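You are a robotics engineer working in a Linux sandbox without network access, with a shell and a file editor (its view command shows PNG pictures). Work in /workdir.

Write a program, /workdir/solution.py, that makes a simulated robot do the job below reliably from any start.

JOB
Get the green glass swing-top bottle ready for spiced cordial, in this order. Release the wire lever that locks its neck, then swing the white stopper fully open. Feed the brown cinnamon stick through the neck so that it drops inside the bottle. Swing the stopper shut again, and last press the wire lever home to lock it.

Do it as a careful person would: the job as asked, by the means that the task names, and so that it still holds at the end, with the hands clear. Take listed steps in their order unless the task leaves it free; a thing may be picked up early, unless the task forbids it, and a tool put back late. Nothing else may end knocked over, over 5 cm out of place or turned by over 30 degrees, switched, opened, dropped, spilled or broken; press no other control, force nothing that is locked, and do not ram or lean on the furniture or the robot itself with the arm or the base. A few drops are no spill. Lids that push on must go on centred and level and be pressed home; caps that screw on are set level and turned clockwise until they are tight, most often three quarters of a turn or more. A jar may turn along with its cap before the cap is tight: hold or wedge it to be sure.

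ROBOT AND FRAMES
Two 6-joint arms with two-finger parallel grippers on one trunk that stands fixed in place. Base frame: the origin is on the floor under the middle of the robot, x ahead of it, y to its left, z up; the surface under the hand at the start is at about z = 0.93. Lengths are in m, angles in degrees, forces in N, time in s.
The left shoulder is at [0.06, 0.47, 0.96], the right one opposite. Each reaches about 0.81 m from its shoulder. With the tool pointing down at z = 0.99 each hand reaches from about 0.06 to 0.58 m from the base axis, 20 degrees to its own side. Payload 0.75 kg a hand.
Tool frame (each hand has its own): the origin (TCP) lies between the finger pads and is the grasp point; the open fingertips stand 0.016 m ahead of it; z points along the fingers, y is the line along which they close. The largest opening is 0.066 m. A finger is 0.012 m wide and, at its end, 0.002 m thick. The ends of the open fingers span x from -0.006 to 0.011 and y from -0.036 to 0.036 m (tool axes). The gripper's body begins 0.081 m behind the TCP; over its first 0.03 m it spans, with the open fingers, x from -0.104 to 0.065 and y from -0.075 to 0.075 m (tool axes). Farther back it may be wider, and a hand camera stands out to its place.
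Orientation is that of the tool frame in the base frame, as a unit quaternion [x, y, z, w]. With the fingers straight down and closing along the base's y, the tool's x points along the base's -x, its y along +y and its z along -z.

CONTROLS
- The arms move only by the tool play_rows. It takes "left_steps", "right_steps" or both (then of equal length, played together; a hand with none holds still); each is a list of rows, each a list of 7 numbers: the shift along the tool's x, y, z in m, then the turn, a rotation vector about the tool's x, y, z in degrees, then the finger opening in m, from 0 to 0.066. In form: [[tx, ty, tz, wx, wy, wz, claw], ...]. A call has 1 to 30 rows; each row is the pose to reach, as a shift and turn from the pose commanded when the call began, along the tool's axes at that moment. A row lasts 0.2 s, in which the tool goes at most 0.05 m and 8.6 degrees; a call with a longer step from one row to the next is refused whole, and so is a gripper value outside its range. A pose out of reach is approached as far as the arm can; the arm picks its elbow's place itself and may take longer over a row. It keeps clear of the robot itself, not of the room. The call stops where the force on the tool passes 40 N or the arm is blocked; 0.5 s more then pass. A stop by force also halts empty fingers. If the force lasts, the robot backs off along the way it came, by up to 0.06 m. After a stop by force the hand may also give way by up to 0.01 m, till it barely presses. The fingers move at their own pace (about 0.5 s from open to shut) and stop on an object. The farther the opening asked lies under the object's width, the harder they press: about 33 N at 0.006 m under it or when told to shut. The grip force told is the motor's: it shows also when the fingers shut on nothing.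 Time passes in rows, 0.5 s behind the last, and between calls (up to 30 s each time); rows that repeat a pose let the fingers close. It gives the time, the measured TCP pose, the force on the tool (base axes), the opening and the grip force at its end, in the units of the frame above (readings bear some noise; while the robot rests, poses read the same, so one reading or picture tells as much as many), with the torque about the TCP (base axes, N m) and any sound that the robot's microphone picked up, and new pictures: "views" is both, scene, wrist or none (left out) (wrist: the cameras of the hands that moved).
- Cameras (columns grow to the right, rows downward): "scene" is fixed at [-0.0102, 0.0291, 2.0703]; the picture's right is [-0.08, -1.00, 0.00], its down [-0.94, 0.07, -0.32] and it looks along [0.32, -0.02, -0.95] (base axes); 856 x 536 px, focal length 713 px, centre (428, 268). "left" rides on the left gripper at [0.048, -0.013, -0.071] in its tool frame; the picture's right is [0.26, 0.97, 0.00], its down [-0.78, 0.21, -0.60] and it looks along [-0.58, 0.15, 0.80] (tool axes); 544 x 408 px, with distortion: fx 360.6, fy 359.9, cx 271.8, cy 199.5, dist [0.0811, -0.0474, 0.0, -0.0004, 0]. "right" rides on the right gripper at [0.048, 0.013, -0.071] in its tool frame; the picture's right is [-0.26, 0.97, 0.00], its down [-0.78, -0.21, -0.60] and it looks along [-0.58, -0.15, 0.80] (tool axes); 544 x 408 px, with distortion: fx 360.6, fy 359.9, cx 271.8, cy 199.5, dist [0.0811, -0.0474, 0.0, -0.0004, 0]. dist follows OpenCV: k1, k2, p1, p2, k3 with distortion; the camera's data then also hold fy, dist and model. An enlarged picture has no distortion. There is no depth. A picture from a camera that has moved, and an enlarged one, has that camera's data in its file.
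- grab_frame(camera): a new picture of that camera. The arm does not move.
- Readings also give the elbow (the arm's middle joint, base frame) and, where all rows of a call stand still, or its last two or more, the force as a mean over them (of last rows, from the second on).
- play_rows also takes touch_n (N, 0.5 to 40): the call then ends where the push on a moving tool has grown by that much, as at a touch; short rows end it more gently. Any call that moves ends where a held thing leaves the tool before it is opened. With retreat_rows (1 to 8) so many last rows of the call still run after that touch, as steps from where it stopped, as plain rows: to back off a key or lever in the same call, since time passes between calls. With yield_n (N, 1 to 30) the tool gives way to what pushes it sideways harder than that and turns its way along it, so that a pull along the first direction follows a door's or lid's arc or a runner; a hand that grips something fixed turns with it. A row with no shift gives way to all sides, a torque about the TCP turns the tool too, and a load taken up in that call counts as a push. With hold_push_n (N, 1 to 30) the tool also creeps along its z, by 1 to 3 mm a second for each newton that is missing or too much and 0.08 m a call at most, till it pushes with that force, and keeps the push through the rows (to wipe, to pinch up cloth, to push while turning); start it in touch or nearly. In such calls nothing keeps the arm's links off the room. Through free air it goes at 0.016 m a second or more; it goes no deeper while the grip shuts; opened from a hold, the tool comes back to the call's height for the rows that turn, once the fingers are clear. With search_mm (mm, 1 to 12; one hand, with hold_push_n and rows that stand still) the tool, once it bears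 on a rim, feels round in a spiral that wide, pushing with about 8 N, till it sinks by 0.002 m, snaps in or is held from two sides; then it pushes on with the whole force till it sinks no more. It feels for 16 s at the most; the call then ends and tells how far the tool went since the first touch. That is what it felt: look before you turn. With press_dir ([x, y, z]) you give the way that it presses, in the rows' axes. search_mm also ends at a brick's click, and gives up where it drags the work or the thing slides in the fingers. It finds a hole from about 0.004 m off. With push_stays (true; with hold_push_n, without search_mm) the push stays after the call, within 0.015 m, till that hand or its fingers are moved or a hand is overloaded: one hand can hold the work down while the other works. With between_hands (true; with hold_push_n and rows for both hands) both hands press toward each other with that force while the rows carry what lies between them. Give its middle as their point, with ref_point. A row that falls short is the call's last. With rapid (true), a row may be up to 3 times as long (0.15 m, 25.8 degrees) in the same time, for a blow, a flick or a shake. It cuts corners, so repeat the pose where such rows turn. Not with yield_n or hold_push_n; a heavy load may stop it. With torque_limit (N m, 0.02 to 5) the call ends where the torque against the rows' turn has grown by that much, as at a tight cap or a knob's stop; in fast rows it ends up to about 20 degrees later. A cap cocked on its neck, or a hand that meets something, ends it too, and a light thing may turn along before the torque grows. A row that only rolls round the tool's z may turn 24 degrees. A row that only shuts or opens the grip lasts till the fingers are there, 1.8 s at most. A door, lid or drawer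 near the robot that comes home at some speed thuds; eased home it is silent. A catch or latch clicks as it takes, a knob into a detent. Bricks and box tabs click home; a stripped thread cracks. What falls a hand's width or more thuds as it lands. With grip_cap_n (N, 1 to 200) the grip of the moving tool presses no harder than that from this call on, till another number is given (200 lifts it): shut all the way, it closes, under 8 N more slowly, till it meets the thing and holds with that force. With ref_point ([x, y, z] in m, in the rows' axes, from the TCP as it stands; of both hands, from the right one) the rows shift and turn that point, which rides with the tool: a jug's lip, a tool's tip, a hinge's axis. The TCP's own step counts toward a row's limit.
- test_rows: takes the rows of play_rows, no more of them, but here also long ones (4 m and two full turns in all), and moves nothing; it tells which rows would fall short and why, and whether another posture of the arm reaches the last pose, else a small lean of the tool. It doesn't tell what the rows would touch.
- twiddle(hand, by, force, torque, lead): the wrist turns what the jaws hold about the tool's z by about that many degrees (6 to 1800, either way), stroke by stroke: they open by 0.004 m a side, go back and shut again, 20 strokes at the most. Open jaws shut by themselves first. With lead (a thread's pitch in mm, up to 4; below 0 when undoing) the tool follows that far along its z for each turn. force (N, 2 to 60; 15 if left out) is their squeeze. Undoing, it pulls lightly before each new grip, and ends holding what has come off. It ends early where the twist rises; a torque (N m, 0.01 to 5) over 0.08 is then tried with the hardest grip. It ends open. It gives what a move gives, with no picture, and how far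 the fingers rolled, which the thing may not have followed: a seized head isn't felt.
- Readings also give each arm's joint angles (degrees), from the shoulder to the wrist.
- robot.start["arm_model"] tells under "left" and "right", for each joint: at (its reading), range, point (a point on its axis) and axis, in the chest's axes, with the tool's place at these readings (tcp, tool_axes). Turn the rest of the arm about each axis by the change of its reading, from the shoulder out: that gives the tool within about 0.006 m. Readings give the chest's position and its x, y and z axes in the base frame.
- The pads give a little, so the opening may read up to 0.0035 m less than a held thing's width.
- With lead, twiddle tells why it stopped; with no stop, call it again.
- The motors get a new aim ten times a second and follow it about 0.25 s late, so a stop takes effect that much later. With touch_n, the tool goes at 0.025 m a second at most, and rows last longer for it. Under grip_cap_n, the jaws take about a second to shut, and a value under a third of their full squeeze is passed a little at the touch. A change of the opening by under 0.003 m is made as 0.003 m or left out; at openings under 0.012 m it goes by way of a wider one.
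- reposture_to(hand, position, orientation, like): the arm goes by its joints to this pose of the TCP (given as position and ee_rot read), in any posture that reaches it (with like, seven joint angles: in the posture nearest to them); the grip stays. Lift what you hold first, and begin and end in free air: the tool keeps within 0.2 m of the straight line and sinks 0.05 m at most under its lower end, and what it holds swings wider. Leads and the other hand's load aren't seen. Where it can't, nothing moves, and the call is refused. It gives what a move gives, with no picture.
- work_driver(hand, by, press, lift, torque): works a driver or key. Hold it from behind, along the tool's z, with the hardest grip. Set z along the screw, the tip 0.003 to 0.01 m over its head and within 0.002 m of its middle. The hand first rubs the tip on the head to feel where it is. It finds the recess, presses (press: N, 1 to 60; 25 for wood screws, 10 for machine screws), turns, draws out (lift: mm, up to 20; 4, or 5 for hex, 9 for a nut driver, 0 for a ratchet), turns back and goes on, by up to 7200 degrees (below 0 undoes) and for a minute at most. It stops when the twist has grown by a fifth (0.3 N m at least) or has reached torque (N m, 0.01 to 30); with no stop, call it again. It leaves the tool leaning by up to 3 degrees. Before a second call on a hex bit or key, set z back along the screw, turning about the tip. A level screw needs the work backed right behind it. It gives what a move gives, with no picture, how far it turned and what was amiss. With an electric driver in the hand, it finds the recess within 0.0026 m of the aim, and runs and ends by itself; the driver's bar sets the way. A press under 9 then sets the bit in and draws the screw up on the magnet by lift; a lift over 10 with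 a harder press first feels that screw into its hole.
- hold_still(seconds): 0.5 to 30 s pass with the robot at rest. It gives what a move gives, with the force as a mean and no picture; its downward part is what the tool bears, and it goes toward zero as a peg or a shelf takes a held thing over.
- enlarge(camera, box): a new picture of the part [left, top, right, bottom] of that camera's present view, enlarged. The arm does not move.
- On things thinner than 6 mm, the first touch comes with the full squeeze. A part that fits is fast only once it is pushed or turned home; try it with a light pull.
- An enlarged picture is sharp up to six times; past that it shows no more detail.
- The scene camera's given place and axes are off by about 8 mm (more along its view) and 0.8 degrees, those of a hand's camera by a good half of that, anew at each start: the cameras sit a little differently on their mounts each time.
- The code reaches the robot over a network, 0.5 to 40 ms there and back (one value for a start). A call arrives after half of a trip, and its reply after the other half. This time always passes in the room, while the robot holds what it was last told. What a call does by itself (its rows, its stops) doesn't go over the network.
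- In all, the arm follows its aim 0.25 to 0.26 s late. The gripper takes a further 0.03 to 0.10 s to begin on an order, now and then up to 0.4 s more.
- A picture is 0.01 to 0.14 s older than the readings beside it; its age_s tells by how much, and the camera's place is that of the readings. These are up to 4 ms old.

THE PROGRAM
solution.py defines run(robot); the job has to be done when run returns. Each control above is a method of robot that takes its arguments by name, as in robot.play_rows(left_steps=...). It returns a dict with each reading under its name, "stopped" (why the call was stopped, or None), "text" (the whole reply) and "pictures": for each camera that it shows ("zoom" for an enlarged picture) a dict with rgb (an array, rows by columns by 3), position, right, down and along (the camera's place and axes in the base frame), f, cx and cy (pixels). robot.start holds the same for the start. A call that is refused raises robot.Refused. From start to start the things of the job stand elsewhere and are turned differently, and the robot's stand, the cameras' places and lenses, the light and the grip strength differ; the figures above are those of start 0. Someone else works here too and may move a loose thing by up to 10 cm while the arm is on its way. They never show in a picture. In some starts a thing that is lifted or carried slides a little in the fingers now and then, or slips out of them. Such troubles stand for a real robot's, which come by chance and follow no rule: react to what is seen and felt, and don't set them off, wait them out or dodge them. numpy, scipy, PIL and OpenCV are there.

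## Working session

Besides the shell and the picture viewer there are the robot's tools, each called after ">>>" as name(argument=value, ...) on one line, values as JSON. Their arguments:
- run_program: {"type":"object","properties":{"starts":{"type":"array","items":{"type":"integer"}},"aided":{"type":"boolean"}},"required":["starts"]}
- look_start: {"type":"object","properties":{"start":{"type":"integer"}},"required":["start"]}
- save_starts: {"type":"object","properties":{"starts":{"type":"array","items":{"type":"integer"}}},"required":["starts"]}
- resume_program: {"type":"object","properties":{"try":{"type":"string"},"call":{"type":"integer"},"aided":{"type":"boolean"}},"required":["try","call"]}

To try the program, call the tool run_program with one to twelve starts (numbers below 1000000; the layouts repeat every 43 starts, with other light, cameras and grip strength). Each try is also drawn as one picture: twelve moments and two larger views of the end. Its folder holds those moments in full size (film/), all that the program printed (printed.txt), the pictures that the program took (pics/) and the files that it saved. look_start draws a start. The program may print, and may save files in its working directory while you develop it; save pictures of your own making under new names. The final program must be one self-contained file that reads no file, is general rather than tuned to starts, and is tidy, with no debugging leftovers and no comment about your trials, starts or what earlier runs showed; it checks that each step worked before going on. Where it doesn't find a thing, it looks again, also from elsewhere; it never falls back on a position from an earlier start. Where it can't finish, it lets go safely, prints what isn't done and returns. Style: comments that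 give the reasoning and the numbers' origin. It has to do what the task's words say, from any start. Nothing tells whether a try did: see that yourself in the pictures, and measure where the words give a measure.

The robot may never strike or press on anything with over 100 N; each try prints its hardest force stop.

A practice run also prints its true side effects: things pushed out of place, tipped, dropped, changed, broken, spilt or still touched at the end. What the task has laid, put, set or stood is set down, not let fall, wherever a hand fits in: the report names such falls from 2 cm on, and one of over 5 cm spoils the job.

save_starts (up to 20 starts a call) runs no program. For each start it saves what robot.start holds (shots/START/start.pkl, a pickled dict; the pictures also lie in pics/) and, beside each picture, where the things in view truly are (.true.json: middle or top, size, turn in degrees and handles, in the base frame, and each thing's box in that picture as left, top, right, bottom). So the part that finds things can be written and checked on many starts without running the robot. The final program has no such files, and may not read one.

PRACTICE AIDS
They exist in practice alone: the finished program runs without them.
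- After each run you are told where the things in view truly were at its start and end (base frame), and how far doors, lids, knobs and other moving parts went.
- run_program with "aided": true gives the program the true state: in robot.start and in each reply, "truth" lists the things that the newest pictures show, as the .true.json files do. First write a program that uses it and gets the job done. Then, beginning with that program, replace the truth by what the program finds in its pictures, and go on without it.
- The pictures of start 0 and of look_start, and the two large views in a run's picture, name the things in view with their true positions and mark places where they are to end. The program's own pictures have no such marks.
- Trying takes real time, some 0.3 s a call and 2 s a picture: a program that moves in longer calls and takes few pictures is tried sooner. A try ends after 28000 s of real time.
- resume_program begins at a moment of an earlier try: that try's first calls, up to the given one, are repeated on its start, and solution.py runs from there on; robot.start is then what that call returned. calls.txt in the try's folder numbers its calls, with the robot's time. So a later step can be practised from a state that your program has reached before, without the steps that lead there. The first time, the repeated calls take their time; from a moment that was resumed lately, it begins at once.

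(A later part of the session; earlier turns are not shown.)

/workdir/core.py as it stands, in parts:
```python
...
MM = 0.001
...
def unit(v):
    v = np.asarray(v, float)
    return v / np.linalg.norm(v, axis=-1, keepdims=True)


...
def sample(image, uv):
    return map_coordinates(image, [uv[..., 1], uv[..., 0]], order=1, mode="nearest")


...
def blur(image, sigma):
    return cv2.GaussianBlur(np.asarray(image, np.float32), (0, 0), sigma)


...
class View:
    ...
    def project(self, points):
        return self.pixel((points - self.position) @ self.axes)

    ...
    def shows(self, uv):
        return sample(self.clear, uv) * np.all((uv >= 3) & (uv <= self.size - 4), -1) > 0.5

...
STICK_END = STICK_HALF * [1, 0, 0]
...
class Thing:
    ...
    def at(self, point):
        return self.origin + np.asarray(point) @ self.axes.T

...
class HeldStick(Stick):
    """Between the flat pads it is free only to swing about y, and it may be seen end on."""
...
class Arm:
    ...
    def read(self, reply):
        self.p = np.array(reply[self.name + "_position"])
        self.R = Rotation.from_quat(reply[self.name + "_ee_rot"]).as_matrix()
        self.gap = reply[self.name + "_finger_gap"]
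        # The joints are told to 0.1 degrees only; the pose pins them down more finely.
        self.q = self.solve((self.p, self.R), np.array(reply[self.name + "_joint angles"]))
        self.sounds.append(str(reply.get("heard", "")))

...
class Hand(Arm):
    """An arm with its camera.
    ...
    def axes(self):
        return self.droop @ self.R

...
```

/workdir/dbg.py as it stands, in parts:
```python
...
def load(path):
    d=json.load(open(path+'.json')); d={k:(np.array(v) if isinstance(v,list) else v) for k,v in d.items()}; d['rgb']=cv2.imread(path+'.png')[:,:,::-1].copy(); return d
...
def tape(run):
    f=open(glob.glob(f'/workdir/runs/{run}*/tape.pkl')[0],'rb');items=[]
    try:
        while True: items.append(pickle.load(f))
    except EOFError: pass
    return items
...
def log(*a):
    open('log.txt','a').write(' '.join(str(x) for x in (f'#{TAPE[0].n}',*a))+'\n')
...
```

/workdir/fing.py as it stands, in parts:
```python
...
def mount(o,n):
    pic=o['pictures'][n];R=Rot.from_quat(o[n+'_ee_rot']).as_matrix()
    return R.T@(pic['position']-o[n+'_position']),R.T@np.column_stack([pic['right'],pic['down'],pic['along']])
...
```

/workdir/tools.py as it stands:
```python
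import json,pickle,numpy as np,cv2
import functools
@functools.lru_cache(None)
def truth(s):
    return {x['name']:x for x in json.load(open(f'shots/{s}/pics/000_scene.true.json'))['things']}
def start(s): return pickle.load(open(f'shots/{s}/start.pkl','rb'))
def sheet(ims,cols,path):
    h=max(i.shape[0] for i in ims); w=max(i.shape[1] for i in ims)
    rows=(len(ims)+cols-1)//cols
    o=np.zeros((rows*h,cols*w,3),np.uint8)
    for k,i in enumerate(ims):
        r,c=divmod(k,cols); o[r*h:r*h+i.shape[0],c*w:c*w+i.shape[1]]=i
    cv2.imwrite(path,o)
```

```bash
cd /workdir && grep -E "^#(8[4-9]|9[0-1]|11[0-2]|26[0-9]|27[0-9]|28[0-2]|31[4-9]) " runs/023_start26/moves.txt | cut -c1-170; cut -c1-170 runs/023_start26/log.txt | awk '/^#25[0-9]/{f=1} f' | head -20;  grep -E "^#(6[0-3]|7[89]|8[0-2]) " runs/023_start10/moves.txt | cut -c1-170; python3 -c "
from dbg import *
print(start(0)['arm_model']['right']['range'])
it=tape('023_start16');ims=[]
for n in (308,309,337,338):
    ims.append(cv2.resize(it[n][1]['pictures']['zoom']['rgb'][:,:,::-1],(544,408)))
it=tape('023_start26')
for n in (268,277,282):
    try: ims.append(cv2.resize(it[n][1]['pictures']['zoom']['rgb'][:,:,::-1],(544,408)))
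    except: print(n,it[n][0])
ims.append(cv2.imread(glob.glob('runs/023_start10/v15*')[0]))
sheet(ims,4,'tmp/a.png')"
```

```text
#84 r p=[0.3782 0.0733 1.1454] e=[-1.2 -1.1  5.8] gap=0.0659 q=[ 64.  17.   0.  88.  48. -18. -45.] sag=[ 0.1  1.2  0.   0.5  0.8 -0.  -0.5] {}
#85 r p=[0.3788 0.0749 1.1428] e=[-0.6  0.5  3.2] gap=0.0659 q=[ 64.  17.  -0.  88.  46. -17. -44.] sag=[ 0.1  1.1  0.   0.4 -0.  -0.   0.3] {}
#86 r p=[0.3804 0.0738 1.1396] e=[ 1.  -0.6  0. ] gap=0.0659 q=[ 64.  17.  -0.  88.  48. -17. -45.] sag=[ 0.   1.1  0.   0.4 -0.1 -0.1  0.2] {}
#89 r p=[0.3912 0.0906 1.1378] e=[-0.9 -0.  -1.8] gap=0.044 q=[ 62.  21.  -0.  83.  42. -14. -40.] sag=[ 0.1  1.1  0.   0.5  0.7  0.1 -0.6] {'step': 0.006}
#90 r p=[0.3919 0.0911 1.1403] e=[-0.2  0.5  0.7] gap=0.044 q=[ 62.  21.  -0.  83.  39. -15. -37.] sag=[ 0.   1.1  0.   0.5 -0.1  0.1  0.2] {'step': 0.006}
#91 r p=[0.3942 0.0903 1.1399] e=[ 2.1 -0.3  0.3] gap=0.0221 q=[ 62.  21.  -0.  83.  38. -15. -36.] sag=[ 0.   1.1  0.   0.5 -0.1  0.1  0.2] {'swing': 6, 'free': False}
#111 r p=[0.3947 0.0879 1.1376] e=[ 0.3 -0.  -0.2] gap=0.0437 q=[ 61.  20.  -0.  83.  31. -12. -29.] sag=[-0.   0.9 -0.   0.7 -0.7  0.2  0.8] {'step': 0.006}
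#112 r p=[0.3945 0.0887 1.1386] e=[0.1 0.8 0.8] gap=0.0227 q=[ 61.  21.   0.  83.  32. -12. -30.] sag=[-0.   0.9 -0.   0.7 -0.7  0.2  0.8] {'swing': 6, 'free': False}
#262 r p=[0.3944 0.0743 1.1822] e=[-2.1 -0.7  5.2] gap=0.0086 q=[  50.   21.   -0.   81.  123.   34. -124.] sag=[ 0.1  1.4 -0.   0.5 -0.  -0.1 -0.2] {'step': 0.004}
#263 r p=[0.3956 0.0739 1.1806] e=[-0.9 -1.1  3.6] gap=0.0086 q=[  50.   21.   -0.   81.  124.   34. -124.] sag=[ 0.   1.1 -0.   0.5 -0.1  0.  -0.2] {'step': 0.004}
#264 r p=[0.3964 0.0746 1.177 ] e=[-0.1 -0.4  0. ] gap=0.0086 q=[  50.   21.   -0.   81.  124.   34. -124.] sag=[-0.   1.1 -0.   0.5 -0.1  0.1  0.1] {'step': 0.004}
#267 r p=[0.3975 0.074  1.17  ] e=[ 1. -1.  3.] gap=0.0086 q=[  50.   22.    0.   82.  126.   34. -126.] sag=[-0.   1.1 -0.   0.5 -0.1  0.1  0.1] {'step': 0.004, 'free': 
#268 r p=[0.3973 0.0731 1.17  ] e=[ 0.8 -1.9  8. ] gap=0.0086 q=[  50.   22.   -0.   83.  128.   35. -128.] sag=[-0.   1.1 -0.   0.5 -0.1  0.1  0.1] {'step': 0.004, 'free
#269 r p=[0.3988 0.0752 1.176 ] e=[ 1.5  2.1 -9.2] gap=0.0086 q=[  50.   22.    0.   81.  123.   33. -123.] sag=[ 0.1  1.7 -0.   0.8  0.6  0.1 -0.7] {'step': 0.005}
#270 r p=[0.3971 0.0787 1.186 ] e=[ 0.3 -1.5  2.6] gap=0.0086 q=[  50.   22.   -0.   79.  122.   32. -122.] sag=[ 0.1  1.4 -0.   0.9  0.5 -0.2 -0.6] {'step': 0.004}
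#271 r p=[0.3968 0.0793 1.187 ] e=[ 0.  -0.9  3.6] gap=0.0086 q=[  50.   22.   -0.   79.  122.   32. -122.] sag=[ 0.1  1.1 -0.   0.7  0.3 -0.5 -0.4] {'step': 0.004}
#272 r p=[0.395  0.0805 1.1853] e=[-1.8  0.3  1.9] gap=0.0086 q=[  50.   22.   -0.   79.  122.   33. -122.] sag=[ 0.1  1.1 -0.   0.6  0.2 -0.  -0.3] {'step': 0.004}
#273 r p=[0.3963 0.08   1.1847] e=[-0.5 -0.2  1.3] gap=0.0086 q=[  50.   22.   -0.   79.  123.   33. -123.] sag=[ 0.1  1.1 -0.   0.6  0.5  0.2 -0.8] {'step': 0.004}
#276 r p=[0.3969 0.0794 1.1773] e=[ 0.1 -0.3 -0.1] gap=0.0086 q=[  50.   22.    0.   80.  123.   33. -123.] sag=[ 0.1  1.  -0.   0.7  0.3 -0.1 -0.4] {'step': 0.004}
#279 r p=[0.396  0.0804 1.169 ] e=[-0.8  0.7  1.6] gap=0.0086 q=[  50.   23.    0.   81.  125.   34. -126.] sag=[ 0.1  1.  -0.   0.7  0.3 -0.1 -0.4] {'step': 0.004, 'free
#280 r p=[0.3956 0.0804 1.1653] e=[-1.2  0.7  2.9] gap=0.0086 q=[  50.   23.    0.   81.  126.   35. -127.] sag=[ 0.1  1.  -0.   0.7  0.3 -0.1 -0.4] {'step': 0.004, 'free
#281 r p=[0.3955 0.0801 1.1653] e=[-1.3  0.4  6.2] gap=0.0086 q=[  50.   23.    0.   81.  127.   35. -128.] sag=[ 0.1  1.  -0.   0.7  0.3 -0.1 -0.4] {'step': 0.004, 'free
#315 r p=[0.3656 0.1107 1.144 ] e=[-1.2 -1.6  3.9] gap=0.0313 q=[  67.   22.   -0.   80.   60.  -17. -159.] sag=[ 0.1  1.1 -0.   0.8 -0.9  0.   0.9] {'step': 0.006}
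#316 r p=[0.3675 0.1117 1.141 ] e=[ 0.7 -0.6  0.9] gap=0.0313 q=[  66.   22.    0.   79.   62.  -16. -160.] sag=[-0.   1.  -0.   0.7 -0.1  0.3  0.3] {'step': 0.006}
#317 r p=[0.3675 0.1119 1.1416] e=[ 0.7 -0.4  1.5] gap=0.0313 q=[  66.   22.   -0.   79.   60.  -16. -160.] sag=[-0.1  0.9 -0.   0.6 -0.6  0.4  0.5] {'step': 0.006}
#318 r p=[0.3674 0.1122 1.1403] e=[ 0.6 -0.1  0.2] gap=0.0313 q=[  67.   22.    0.   79.   61.  -17. -160.] sag=[-0.1  1.  -0.   0.5 -0.2  0.1  0.1] {'step': 0.006}
#319 r p=[0.3646 0.1136 1.1412] e=[-2.2  1.3  1.1] gap=0.0238 q=[  67.   22.    0.   79.   61.  -17. -161.] sag=[-0.1  1.  -0.   0.5 -0.2  0.1  0.1] {'swing': 6, 'free': 
#250 v55 d [ 1 -3 -2] [ 401   95 1191] tilt [-12.  -55.9] psi 89 =0.67 |  [ 396   99 1183] y75 t94
#250    held [-8.6  0.  13.9] [ 1.   -0.   -0.08] out 23.5 end [ 1.8  4.8 12.1] mid [ 2.  5. 47.] [ 1.  3. 47.] b=0.55
#252 v56 d [ 0 -1  0] [ 399   98 1189] tilt [-11.8 -55.9] psi 79 =0.88 |  [ 395   99 1179] y76 t94
#252    held [-8.7  0.  13.9] [ 1.   -0.   -0.08] out 23.5 end [0.5 5.1 7.2] mid [ 0.  5. 42.] [ 0.  3. 43.] b=0.29
#253 v57 d [ 0 -2 -3] [ 398   96 1185] tilt [-11.9 -55.9] psi 88 =0.65 |  [ 395   99 1178] y76 t94
#253    held [-8.7  0.  13.9] [ 1.   -0.   -0.08] out 23.5 end [0.  5.1 7.2] mid [-0.  5. 42.] [ 0.  3. 42.] b=0.54
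#257 enter_mouth  0.005
#260 v58 d [ 0 -1  0] [ 398   87 1194] tilt [-11.8 -55.9] psi 79 =0.88 |  [ 394   88 1184] y76 t94
#260    held [-8.6  0.  13.9] [ 1.   -0.   -0.08] out 23.5 end [-0.8 -5.4 12.4] mid [-1. -6. 47.] [-1. -8. 47.] b=0.30
#261 v59 d [-2 -2 -1] [ 397   86 1193] tilt [-11.8 -55.9] psi 86 =0.66 |  [ 393   88 1185] y76 t94
#261    held [-8.6  0.  13.9] [ 1.   -0.   -0.08] out 23.5 end [-2.2 -4.8 12.4] mid [-2. -5. 47.] [-2. -8. 48.] b=0.31
#265 v60 d [ 0 -1  0] [ 399   87 1187] tilt [-11.7 -56. ] psi 85 =0.88 |  [ 395   88 1177] y76 t94
#265    held [-8.6 -0.  13.9] [ 1.   -0.   -0.08] out 23.5 end [-1.3 -5.2  5.6] mid [-1. -5. 41.] [ 0. -8. 40.] b=0.28
#266 v61 d [ 1 -3  0] [ 400   85 1186] tilt [-11.8 -55.9] psi 93 =0.68 |  [ 395   88 1177] y76 t94
#266    held [-8.6 -0.  13.9] [ 1.   -0.   -0.08] out 23.5 end [-0.5 -5.5  5.6] mid [-0. -6. 41.] [ 0. -8. 40.] b=0.31
#269 enter_mouth  0.0
#274 v62 d [ 0 -1  1] [ 399   92 1195] tilt [-11.7 -55.9] psi 75 =0.88 |  [ 395   93 1185] y76 t94
#274    held [-8.6 -0.  13.9] [ 1.   -0.   -0.08] out 23.5 end [-0.3 -0.  13.4] mid [-1. -0. 48.] [ 0. -3. 49.] b=0.28
#275 v63 d [ 0 -2 -1] [ 399   91 1193] tilt [-11.9 -55.9] psi 84 =0.68 |  [ 395   94 1184] y76 t94
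#275    held [-8.6 -0.  13.9] [ 1.   -0.   -0.08] out 23.5 end [-0.3  0.4 13.4] mid [-1.  0. 48.] [ 0. -2. 48.] b=0.30
#60 r p=[ 0.4166 -0.0377  1.1272] e=[-0.7 -2.2 -2.5] gap=0.066 q=[ 34.  15.  -0.  96. -74. -55. -31.] sag=[-0.   1.  -0.   0.5 -0.2  0.  -0.2] {'step': 0.006}
#61 r p=[ 0.4181 -0.0358  1.1296] e=[ 0.8 -0.3 -0.1] gap=0.066 q=[ 34.  15.  -0.  95. -74. -54. -30.] sag=[-0.1  1.  -0.   0.4 -0.3  0.1  0. ] {'step': 0.006}
#62 r p=[ 0.4238 -0.0377  1.1704] e=[ 1.7  1.7 -8.3] gap=0.066 q=[ 34.  13.  -0.  89. -80. -53. -20.] sag=[-0.1  1.  -0.   0.4 -0.3  0.1  0. ] {'step': 0.003, 'free': Fal
#63 r p=[ 0.4217 -0.0739  1.153 ] e=[ 2.   0.4 -5.7] gap=0.066 q=[ 30.  11.  -0.  97. -79. -58. -25.] sag=[-0.2  1.5 -0.   0.5 -0.2 -0.1 -0.2] {'step': 0.008}
#78 r p=[ 0.4189 -0.0344  1.1299] e=[1.9 0.2 0.6] gap=0.066 q=[ 35.  15.   0.  95. -73. -54. -31.] sag=[-0.1  0.9  0.   0.3 -0.5 -0.   0.3] {'step': 0.006}
#79 r p=[ 0.4184 -0.034   1.1299] e=[1.4 0.6 0.6] gap=0.066 q=[ 35.  15.  -0.  95. -73. -54. -31.] sag=[-0.2  1.1  0.  -0.1 -0.6 -0.   0.2] {'step': 0.006}
#80 r p=[ 0.4171 -0.0343  1.1291] e=[ 0.1  0.3 -0.2] gap=0.066 q=[ 35.  15.   0.  96. -73. -55. -31.] sag=[-0.2  1.2  0.  -0.2 -0.5 -0.2  0.2] {'step': 0.006}
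#81 r p=[ 0.4233 -0.0379  1.1679] e=[  1.5   0.6 -10.4] gap=0.066 q=[ 34.  13.   0.  90. -80. -53. -21.] sag=[-0.2  1.2  0.  -0.2 -0.5 -0.2  0.2] {'step': 0.003, 'free': 
#82 r p=[ 0.4187 -0.0711  1.1539] e=[-0.5  2.3 -4.4] gap=0.066 q=[ 30.  10.   0.  97. -78. -58. -25.] sag=[ 0.1  1.5  0.  -0.  -0.5  0.   0.5] {'step': 0.008}
[[-175.0, 175.0], [-104.0, 70.0], [0.0, 0.0], [2.0, 178.0], [-175.0, 175.0], [-105.0, 126.0], [-175.0, 175.0]]
268 play_rows
```

View /workdir/tmp/a.png

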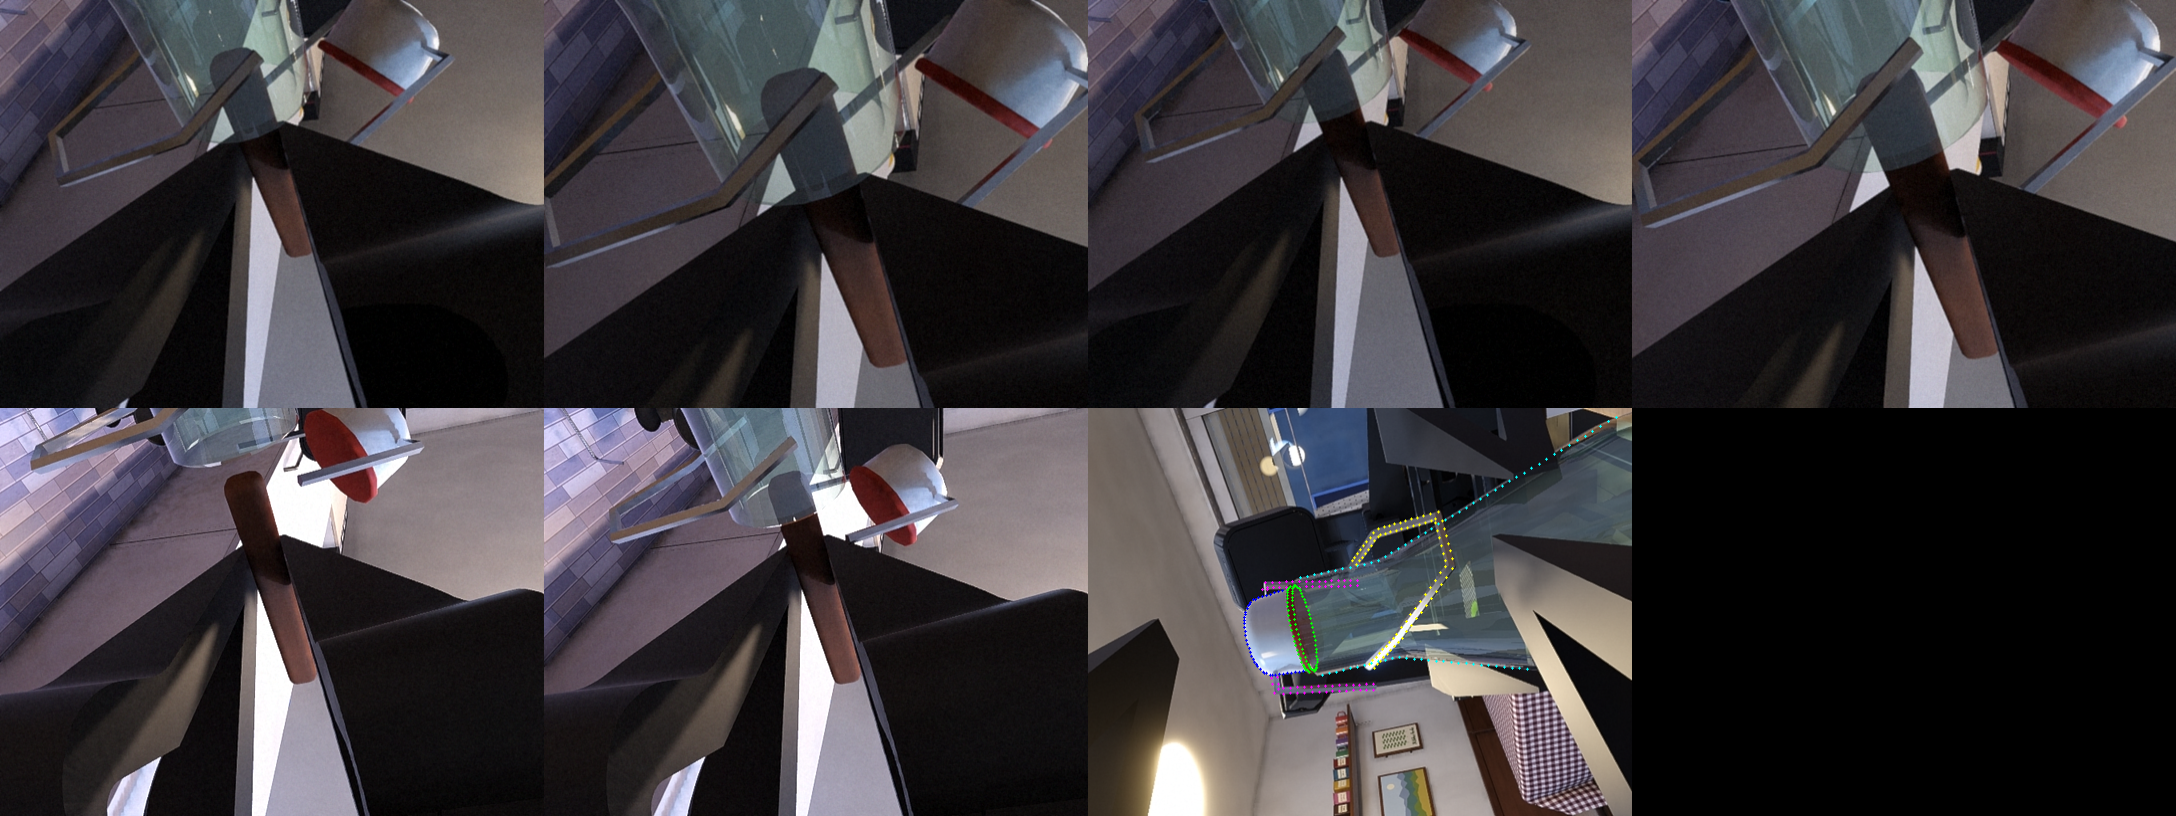

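```bash
cd /workdir && cut -c1-170 runs/023_start26/log.txt | awk '/^#23[0-9]/{f=1} f' | head -16 | cut -c1-150; grep -E "^#(24[1-6]) " runs/023_start26/moves.txt | cut -c1-140; cat > t11.py <<'E'
from dbg import *
import re
# every wrist look at a held stick that follows a bottle sight inside enter_mouth, and ordinary hover looks as negatives
def prof(v,g):
    rgb=blur(v.rgb,2);pale=np.log((rgb[...,1]+3)/(rgb[...,0]+3));o=[]
    for fe in (np.linspace(1.5,8,9),np.linspace(45,65,9)):
        uv=v.project(g.at(STICK_END-np.outer(fe*MM,[1,0,0])));o.append(np.median(sample(pale,uv)[v.shows(uv)]) if v.shows(uv).any() else np.nan)
    return '%.2f-%.2f=%.2f'%(o[0],o[1],o[0]-o[1])
for run in sorted(glob.glob('runs/02[123]_start*')):
    L=open(run+'/log.txt').read().split('\n');H=Hand(type('Rb',(),{'start':tape(run[5:])[0]}),'right');held=None;inm=False;out=[]
    for i,l in enumerate(L):
        m=re.search(r'held \[(.*?)\] \[(.*?)\]',l)
        if m: o=np.array(m[1].split(),float)*MM;x=unit(np.array(m[2].split(),float));held=HeldStick(o,np.column_stack([x,[0,1,0],np.cross(x,[0,1,0])]))
        if 'enter_mouth' in l and 'TROU' not in l: inm=True
        if 'TROUBLE' in l or 'heard' in l: inm=False
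        m=re.match(r'#(\d+) v(\d+) ',l)
        if m and inm and held is not None:
            v,g,e,t,f=pickle.load(open(f'{run}/look{int(m[2]):02d}.pkl','rb'))
            if v.size[0]!=544: continue
            A=v.axes@H.mount[1].T;p=v.position-A@H.mount[0];v.clear[:]=1
            out.append(('IN ' if f.hinges else '')+prof(v,HeldStick(p+A@held.origin,A@held.axes)))
    print(run[5:],[o for o in out if 'IN' in o][:5],[o for o in out if 'IN' not in o][:2])
E
python3 t11.py
```

```text
#230 v49 d [ 0 -2 -2] [ 399   91 1192] tilt [-12.4 -55.8] psi 83 =0.67 |  [ 395   94 1185] y75 t94
#230    held [-8.6 -0.  13.9] [ 1.   -0.   -0.08] out 23.5 end [ 0.7  0.1 11.3] mid [ 1.  0. 46.] [ 0. -2. 48.] b=0.57
#235 v50 d [ 0 -1  1] [ 398   93 1188] tilt [-11.9 -55.9] psi 77 =0.88 |  [ 394   94 1178] y76 t94
#235    held [-8.7  0.  13.9] [ 1.   -0.   -0.08] out 23.5 end [-0.2  0.6  5. ] mid [-0.  1. 40.] [-1. -2. 41.] b=0.28
#236 v51 d [-1 -2 -2] [ 397   92 1185] tilt [-12.  -55.9] psi 79 =0.66 |  [ 394   94 1180] y76 t94
#236    held [-8.7  0.  13.9] [ 1.   -0.   -0.08] out 23.5 end [-0.8  0.8  5. ] mid [-1.  1. 40.] [-1. -2. 43.] b=0.56
#240 v52 d [ 0  1 -1] [ 399   94 1146] tilt [ 0.1 -0.1] psi -37 L51 S129 =0.47 |  L50 S130 [ 395   96 1033] y-39 t0
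#242 v53 d [ 0 -1  0] [ 399   93 1146] tilt [ 1.1 -0.1] psi -37 L52 S130 =0.47 |  L50 S130 [ 395   96 1033] y-39 t0
#244 enter_mouth  -0.005
#249 v54 d [ 0 -1  0] [ 400   97 1194] tilt [-12.  -55.9] psi 79 =0.88 |  [ 396   99 1184] y75 t94
#249    held [-8.6  0.  13.9] [ 1.   -0.   -0.08] out 23.5 end [ 1.   5.5 12.1] mid [ 1.  6. 47.] [ 1.  3. 48.] b=0.28
#250 v55 d [ 1 -3 -2] [ 401   95 1191] tilt [-12.  -55.9] psi 89 =0.67 |  [ 396   99 1183] y75 t94
#250    held [-8.6  0.  13.9] [ 1.   -0.   -0.08] out 23.5 end [ 1.8  4.8 12.1] mid [ 2.  5. 47.] [ 1.  3. 47.] b=0.55
#252 v56 d [ 0 -1  0] [ 399   98 1189] tilt [-11.8 -55.9] psi 79 =0.88 |  [ 395   99 1179] y76 t94
#252    held [-8.7  0.  13.9] [ 1.   -0.   -0.08] out 23.5 end [0.5 5.1 7.2] mid [ 0.  5. 42.] [ 0.  3. 43.] b=0.29
#253 v57 d [ 0 -2 -3] [ 398   96 1185] tilt [-11.9 -55.9] psi 88 =0.65 |  [ 395   99 1178] y76 t94
#241 r p=[0.3953 0.0796 1.1598] e=[-0.3 -0.7  6.4] gap=0.0086 q=[  51.   23.    0.   82.  128.   35. -131.] sag=[ 0.   1.5 -0.   0.6  0.3 -0
#244 r p=[0.396  0.0808 1.1798] e=[ 0.7  1.2 -5.4] gap=0.0086 q=[  51.   22.    0.   79.  122.   33. -123.] sag=[-0.   1.8 -0.   0.6 -0.1 -0
#245 r p=[0.3954 0.0828 1.1899] e=[-2.2 -1.8  6.2] gap=0.0086 q=[  51.   22.   -0.   78.  122.   32. -122.] sag=[ 0.1  1.2 -0.   0.7 -0.3 -0
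#246 r p=[0.3965 0.0839 1.1877] e=[-1.1 -0.7  4. ] gap=0.0086 q=[  51.   23.    0.   77.  122.   33. -121.] sag=[ 0.   1.  -0.   0.6 -0.3  0
021_start17 ['IN -0.39--0.43=0.04', 'IN -0.40--0.46=0.06', 'IN -0.38--0.43=0.05', 'IN -0.39--0.43=0.04', 'IN -0.37--0.42=0.05'] ['-0.38--0.42=0.04', '-0.38--0.42=0.04']
021_start23 ['IN -0.49--0.46=-0.03', 'IN -0.46--0.44=-0.02', 'IN -0.52--0.52=-0.01', 'IN -0.52--0.53=0.01', 'IN -0.58--0.48=-0.10'] ['-0.50--0.52=0.01']
021_start3 ['IN -0.35--0.33=-0.01', 'IN -0.36--0.36=-0.01', 'IN -0.35--0.34=-0.01', 'IN -0.35--0.34=-0.01', 'IN -0.34--0.34=-0.00'] ['-0.36--0.33=-0.02', '-0.35--0.35=-0.01']
022_start17 ['IN 0.01--0.47=0.48', 'IN -0.05--0.47=0.41'] ['-0.40--0.47=0.07', '-0.41--0.47=0.06']
022_start23 ['IN -0.12--0.46=0.34', 'IN -0.10--0.46=0.35'] ['-0.49--0.45=-0.04', '-0.48--0.46=-0.02']
022_start3 [] []
023_start10 ['IN 0.09--0.36=0.45'] ['-0.54--0.36=-0.18', '-0.52--0.36=-0.16']
023_start16 ['IN -0.01--0.38=0.37', 'IN 0.11--0.37=0.48', 'IN 0.02--0.38=0.41', 'IN 0.06--0.39=0.45', 'IN 0.07--0.39=0.46'] ['-0.55--0.40=-0.15', '-0.60--0.38=-0.21']
023_start22 [] []
023_start23 ['IN -0.09--0.46=0.37'] ['-0.54--0.46=-0.08', '-0.53--0.46=-0.06']
023_start26 ['IN 0.02--0.39=0.41', 'IN 0.06--0.40=0.45', 'IN 0.06--0.39=0.45', 'IN 0.05--0.41=0.46'] ['-0.55--0.39=-0.16', '-0.58--0.39=-0.19']
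023_start3 ['IN 0.06--0.36=0.41'] ['-0.56--0.37=-0.19', '-0.56--0.38=-0.18']
```

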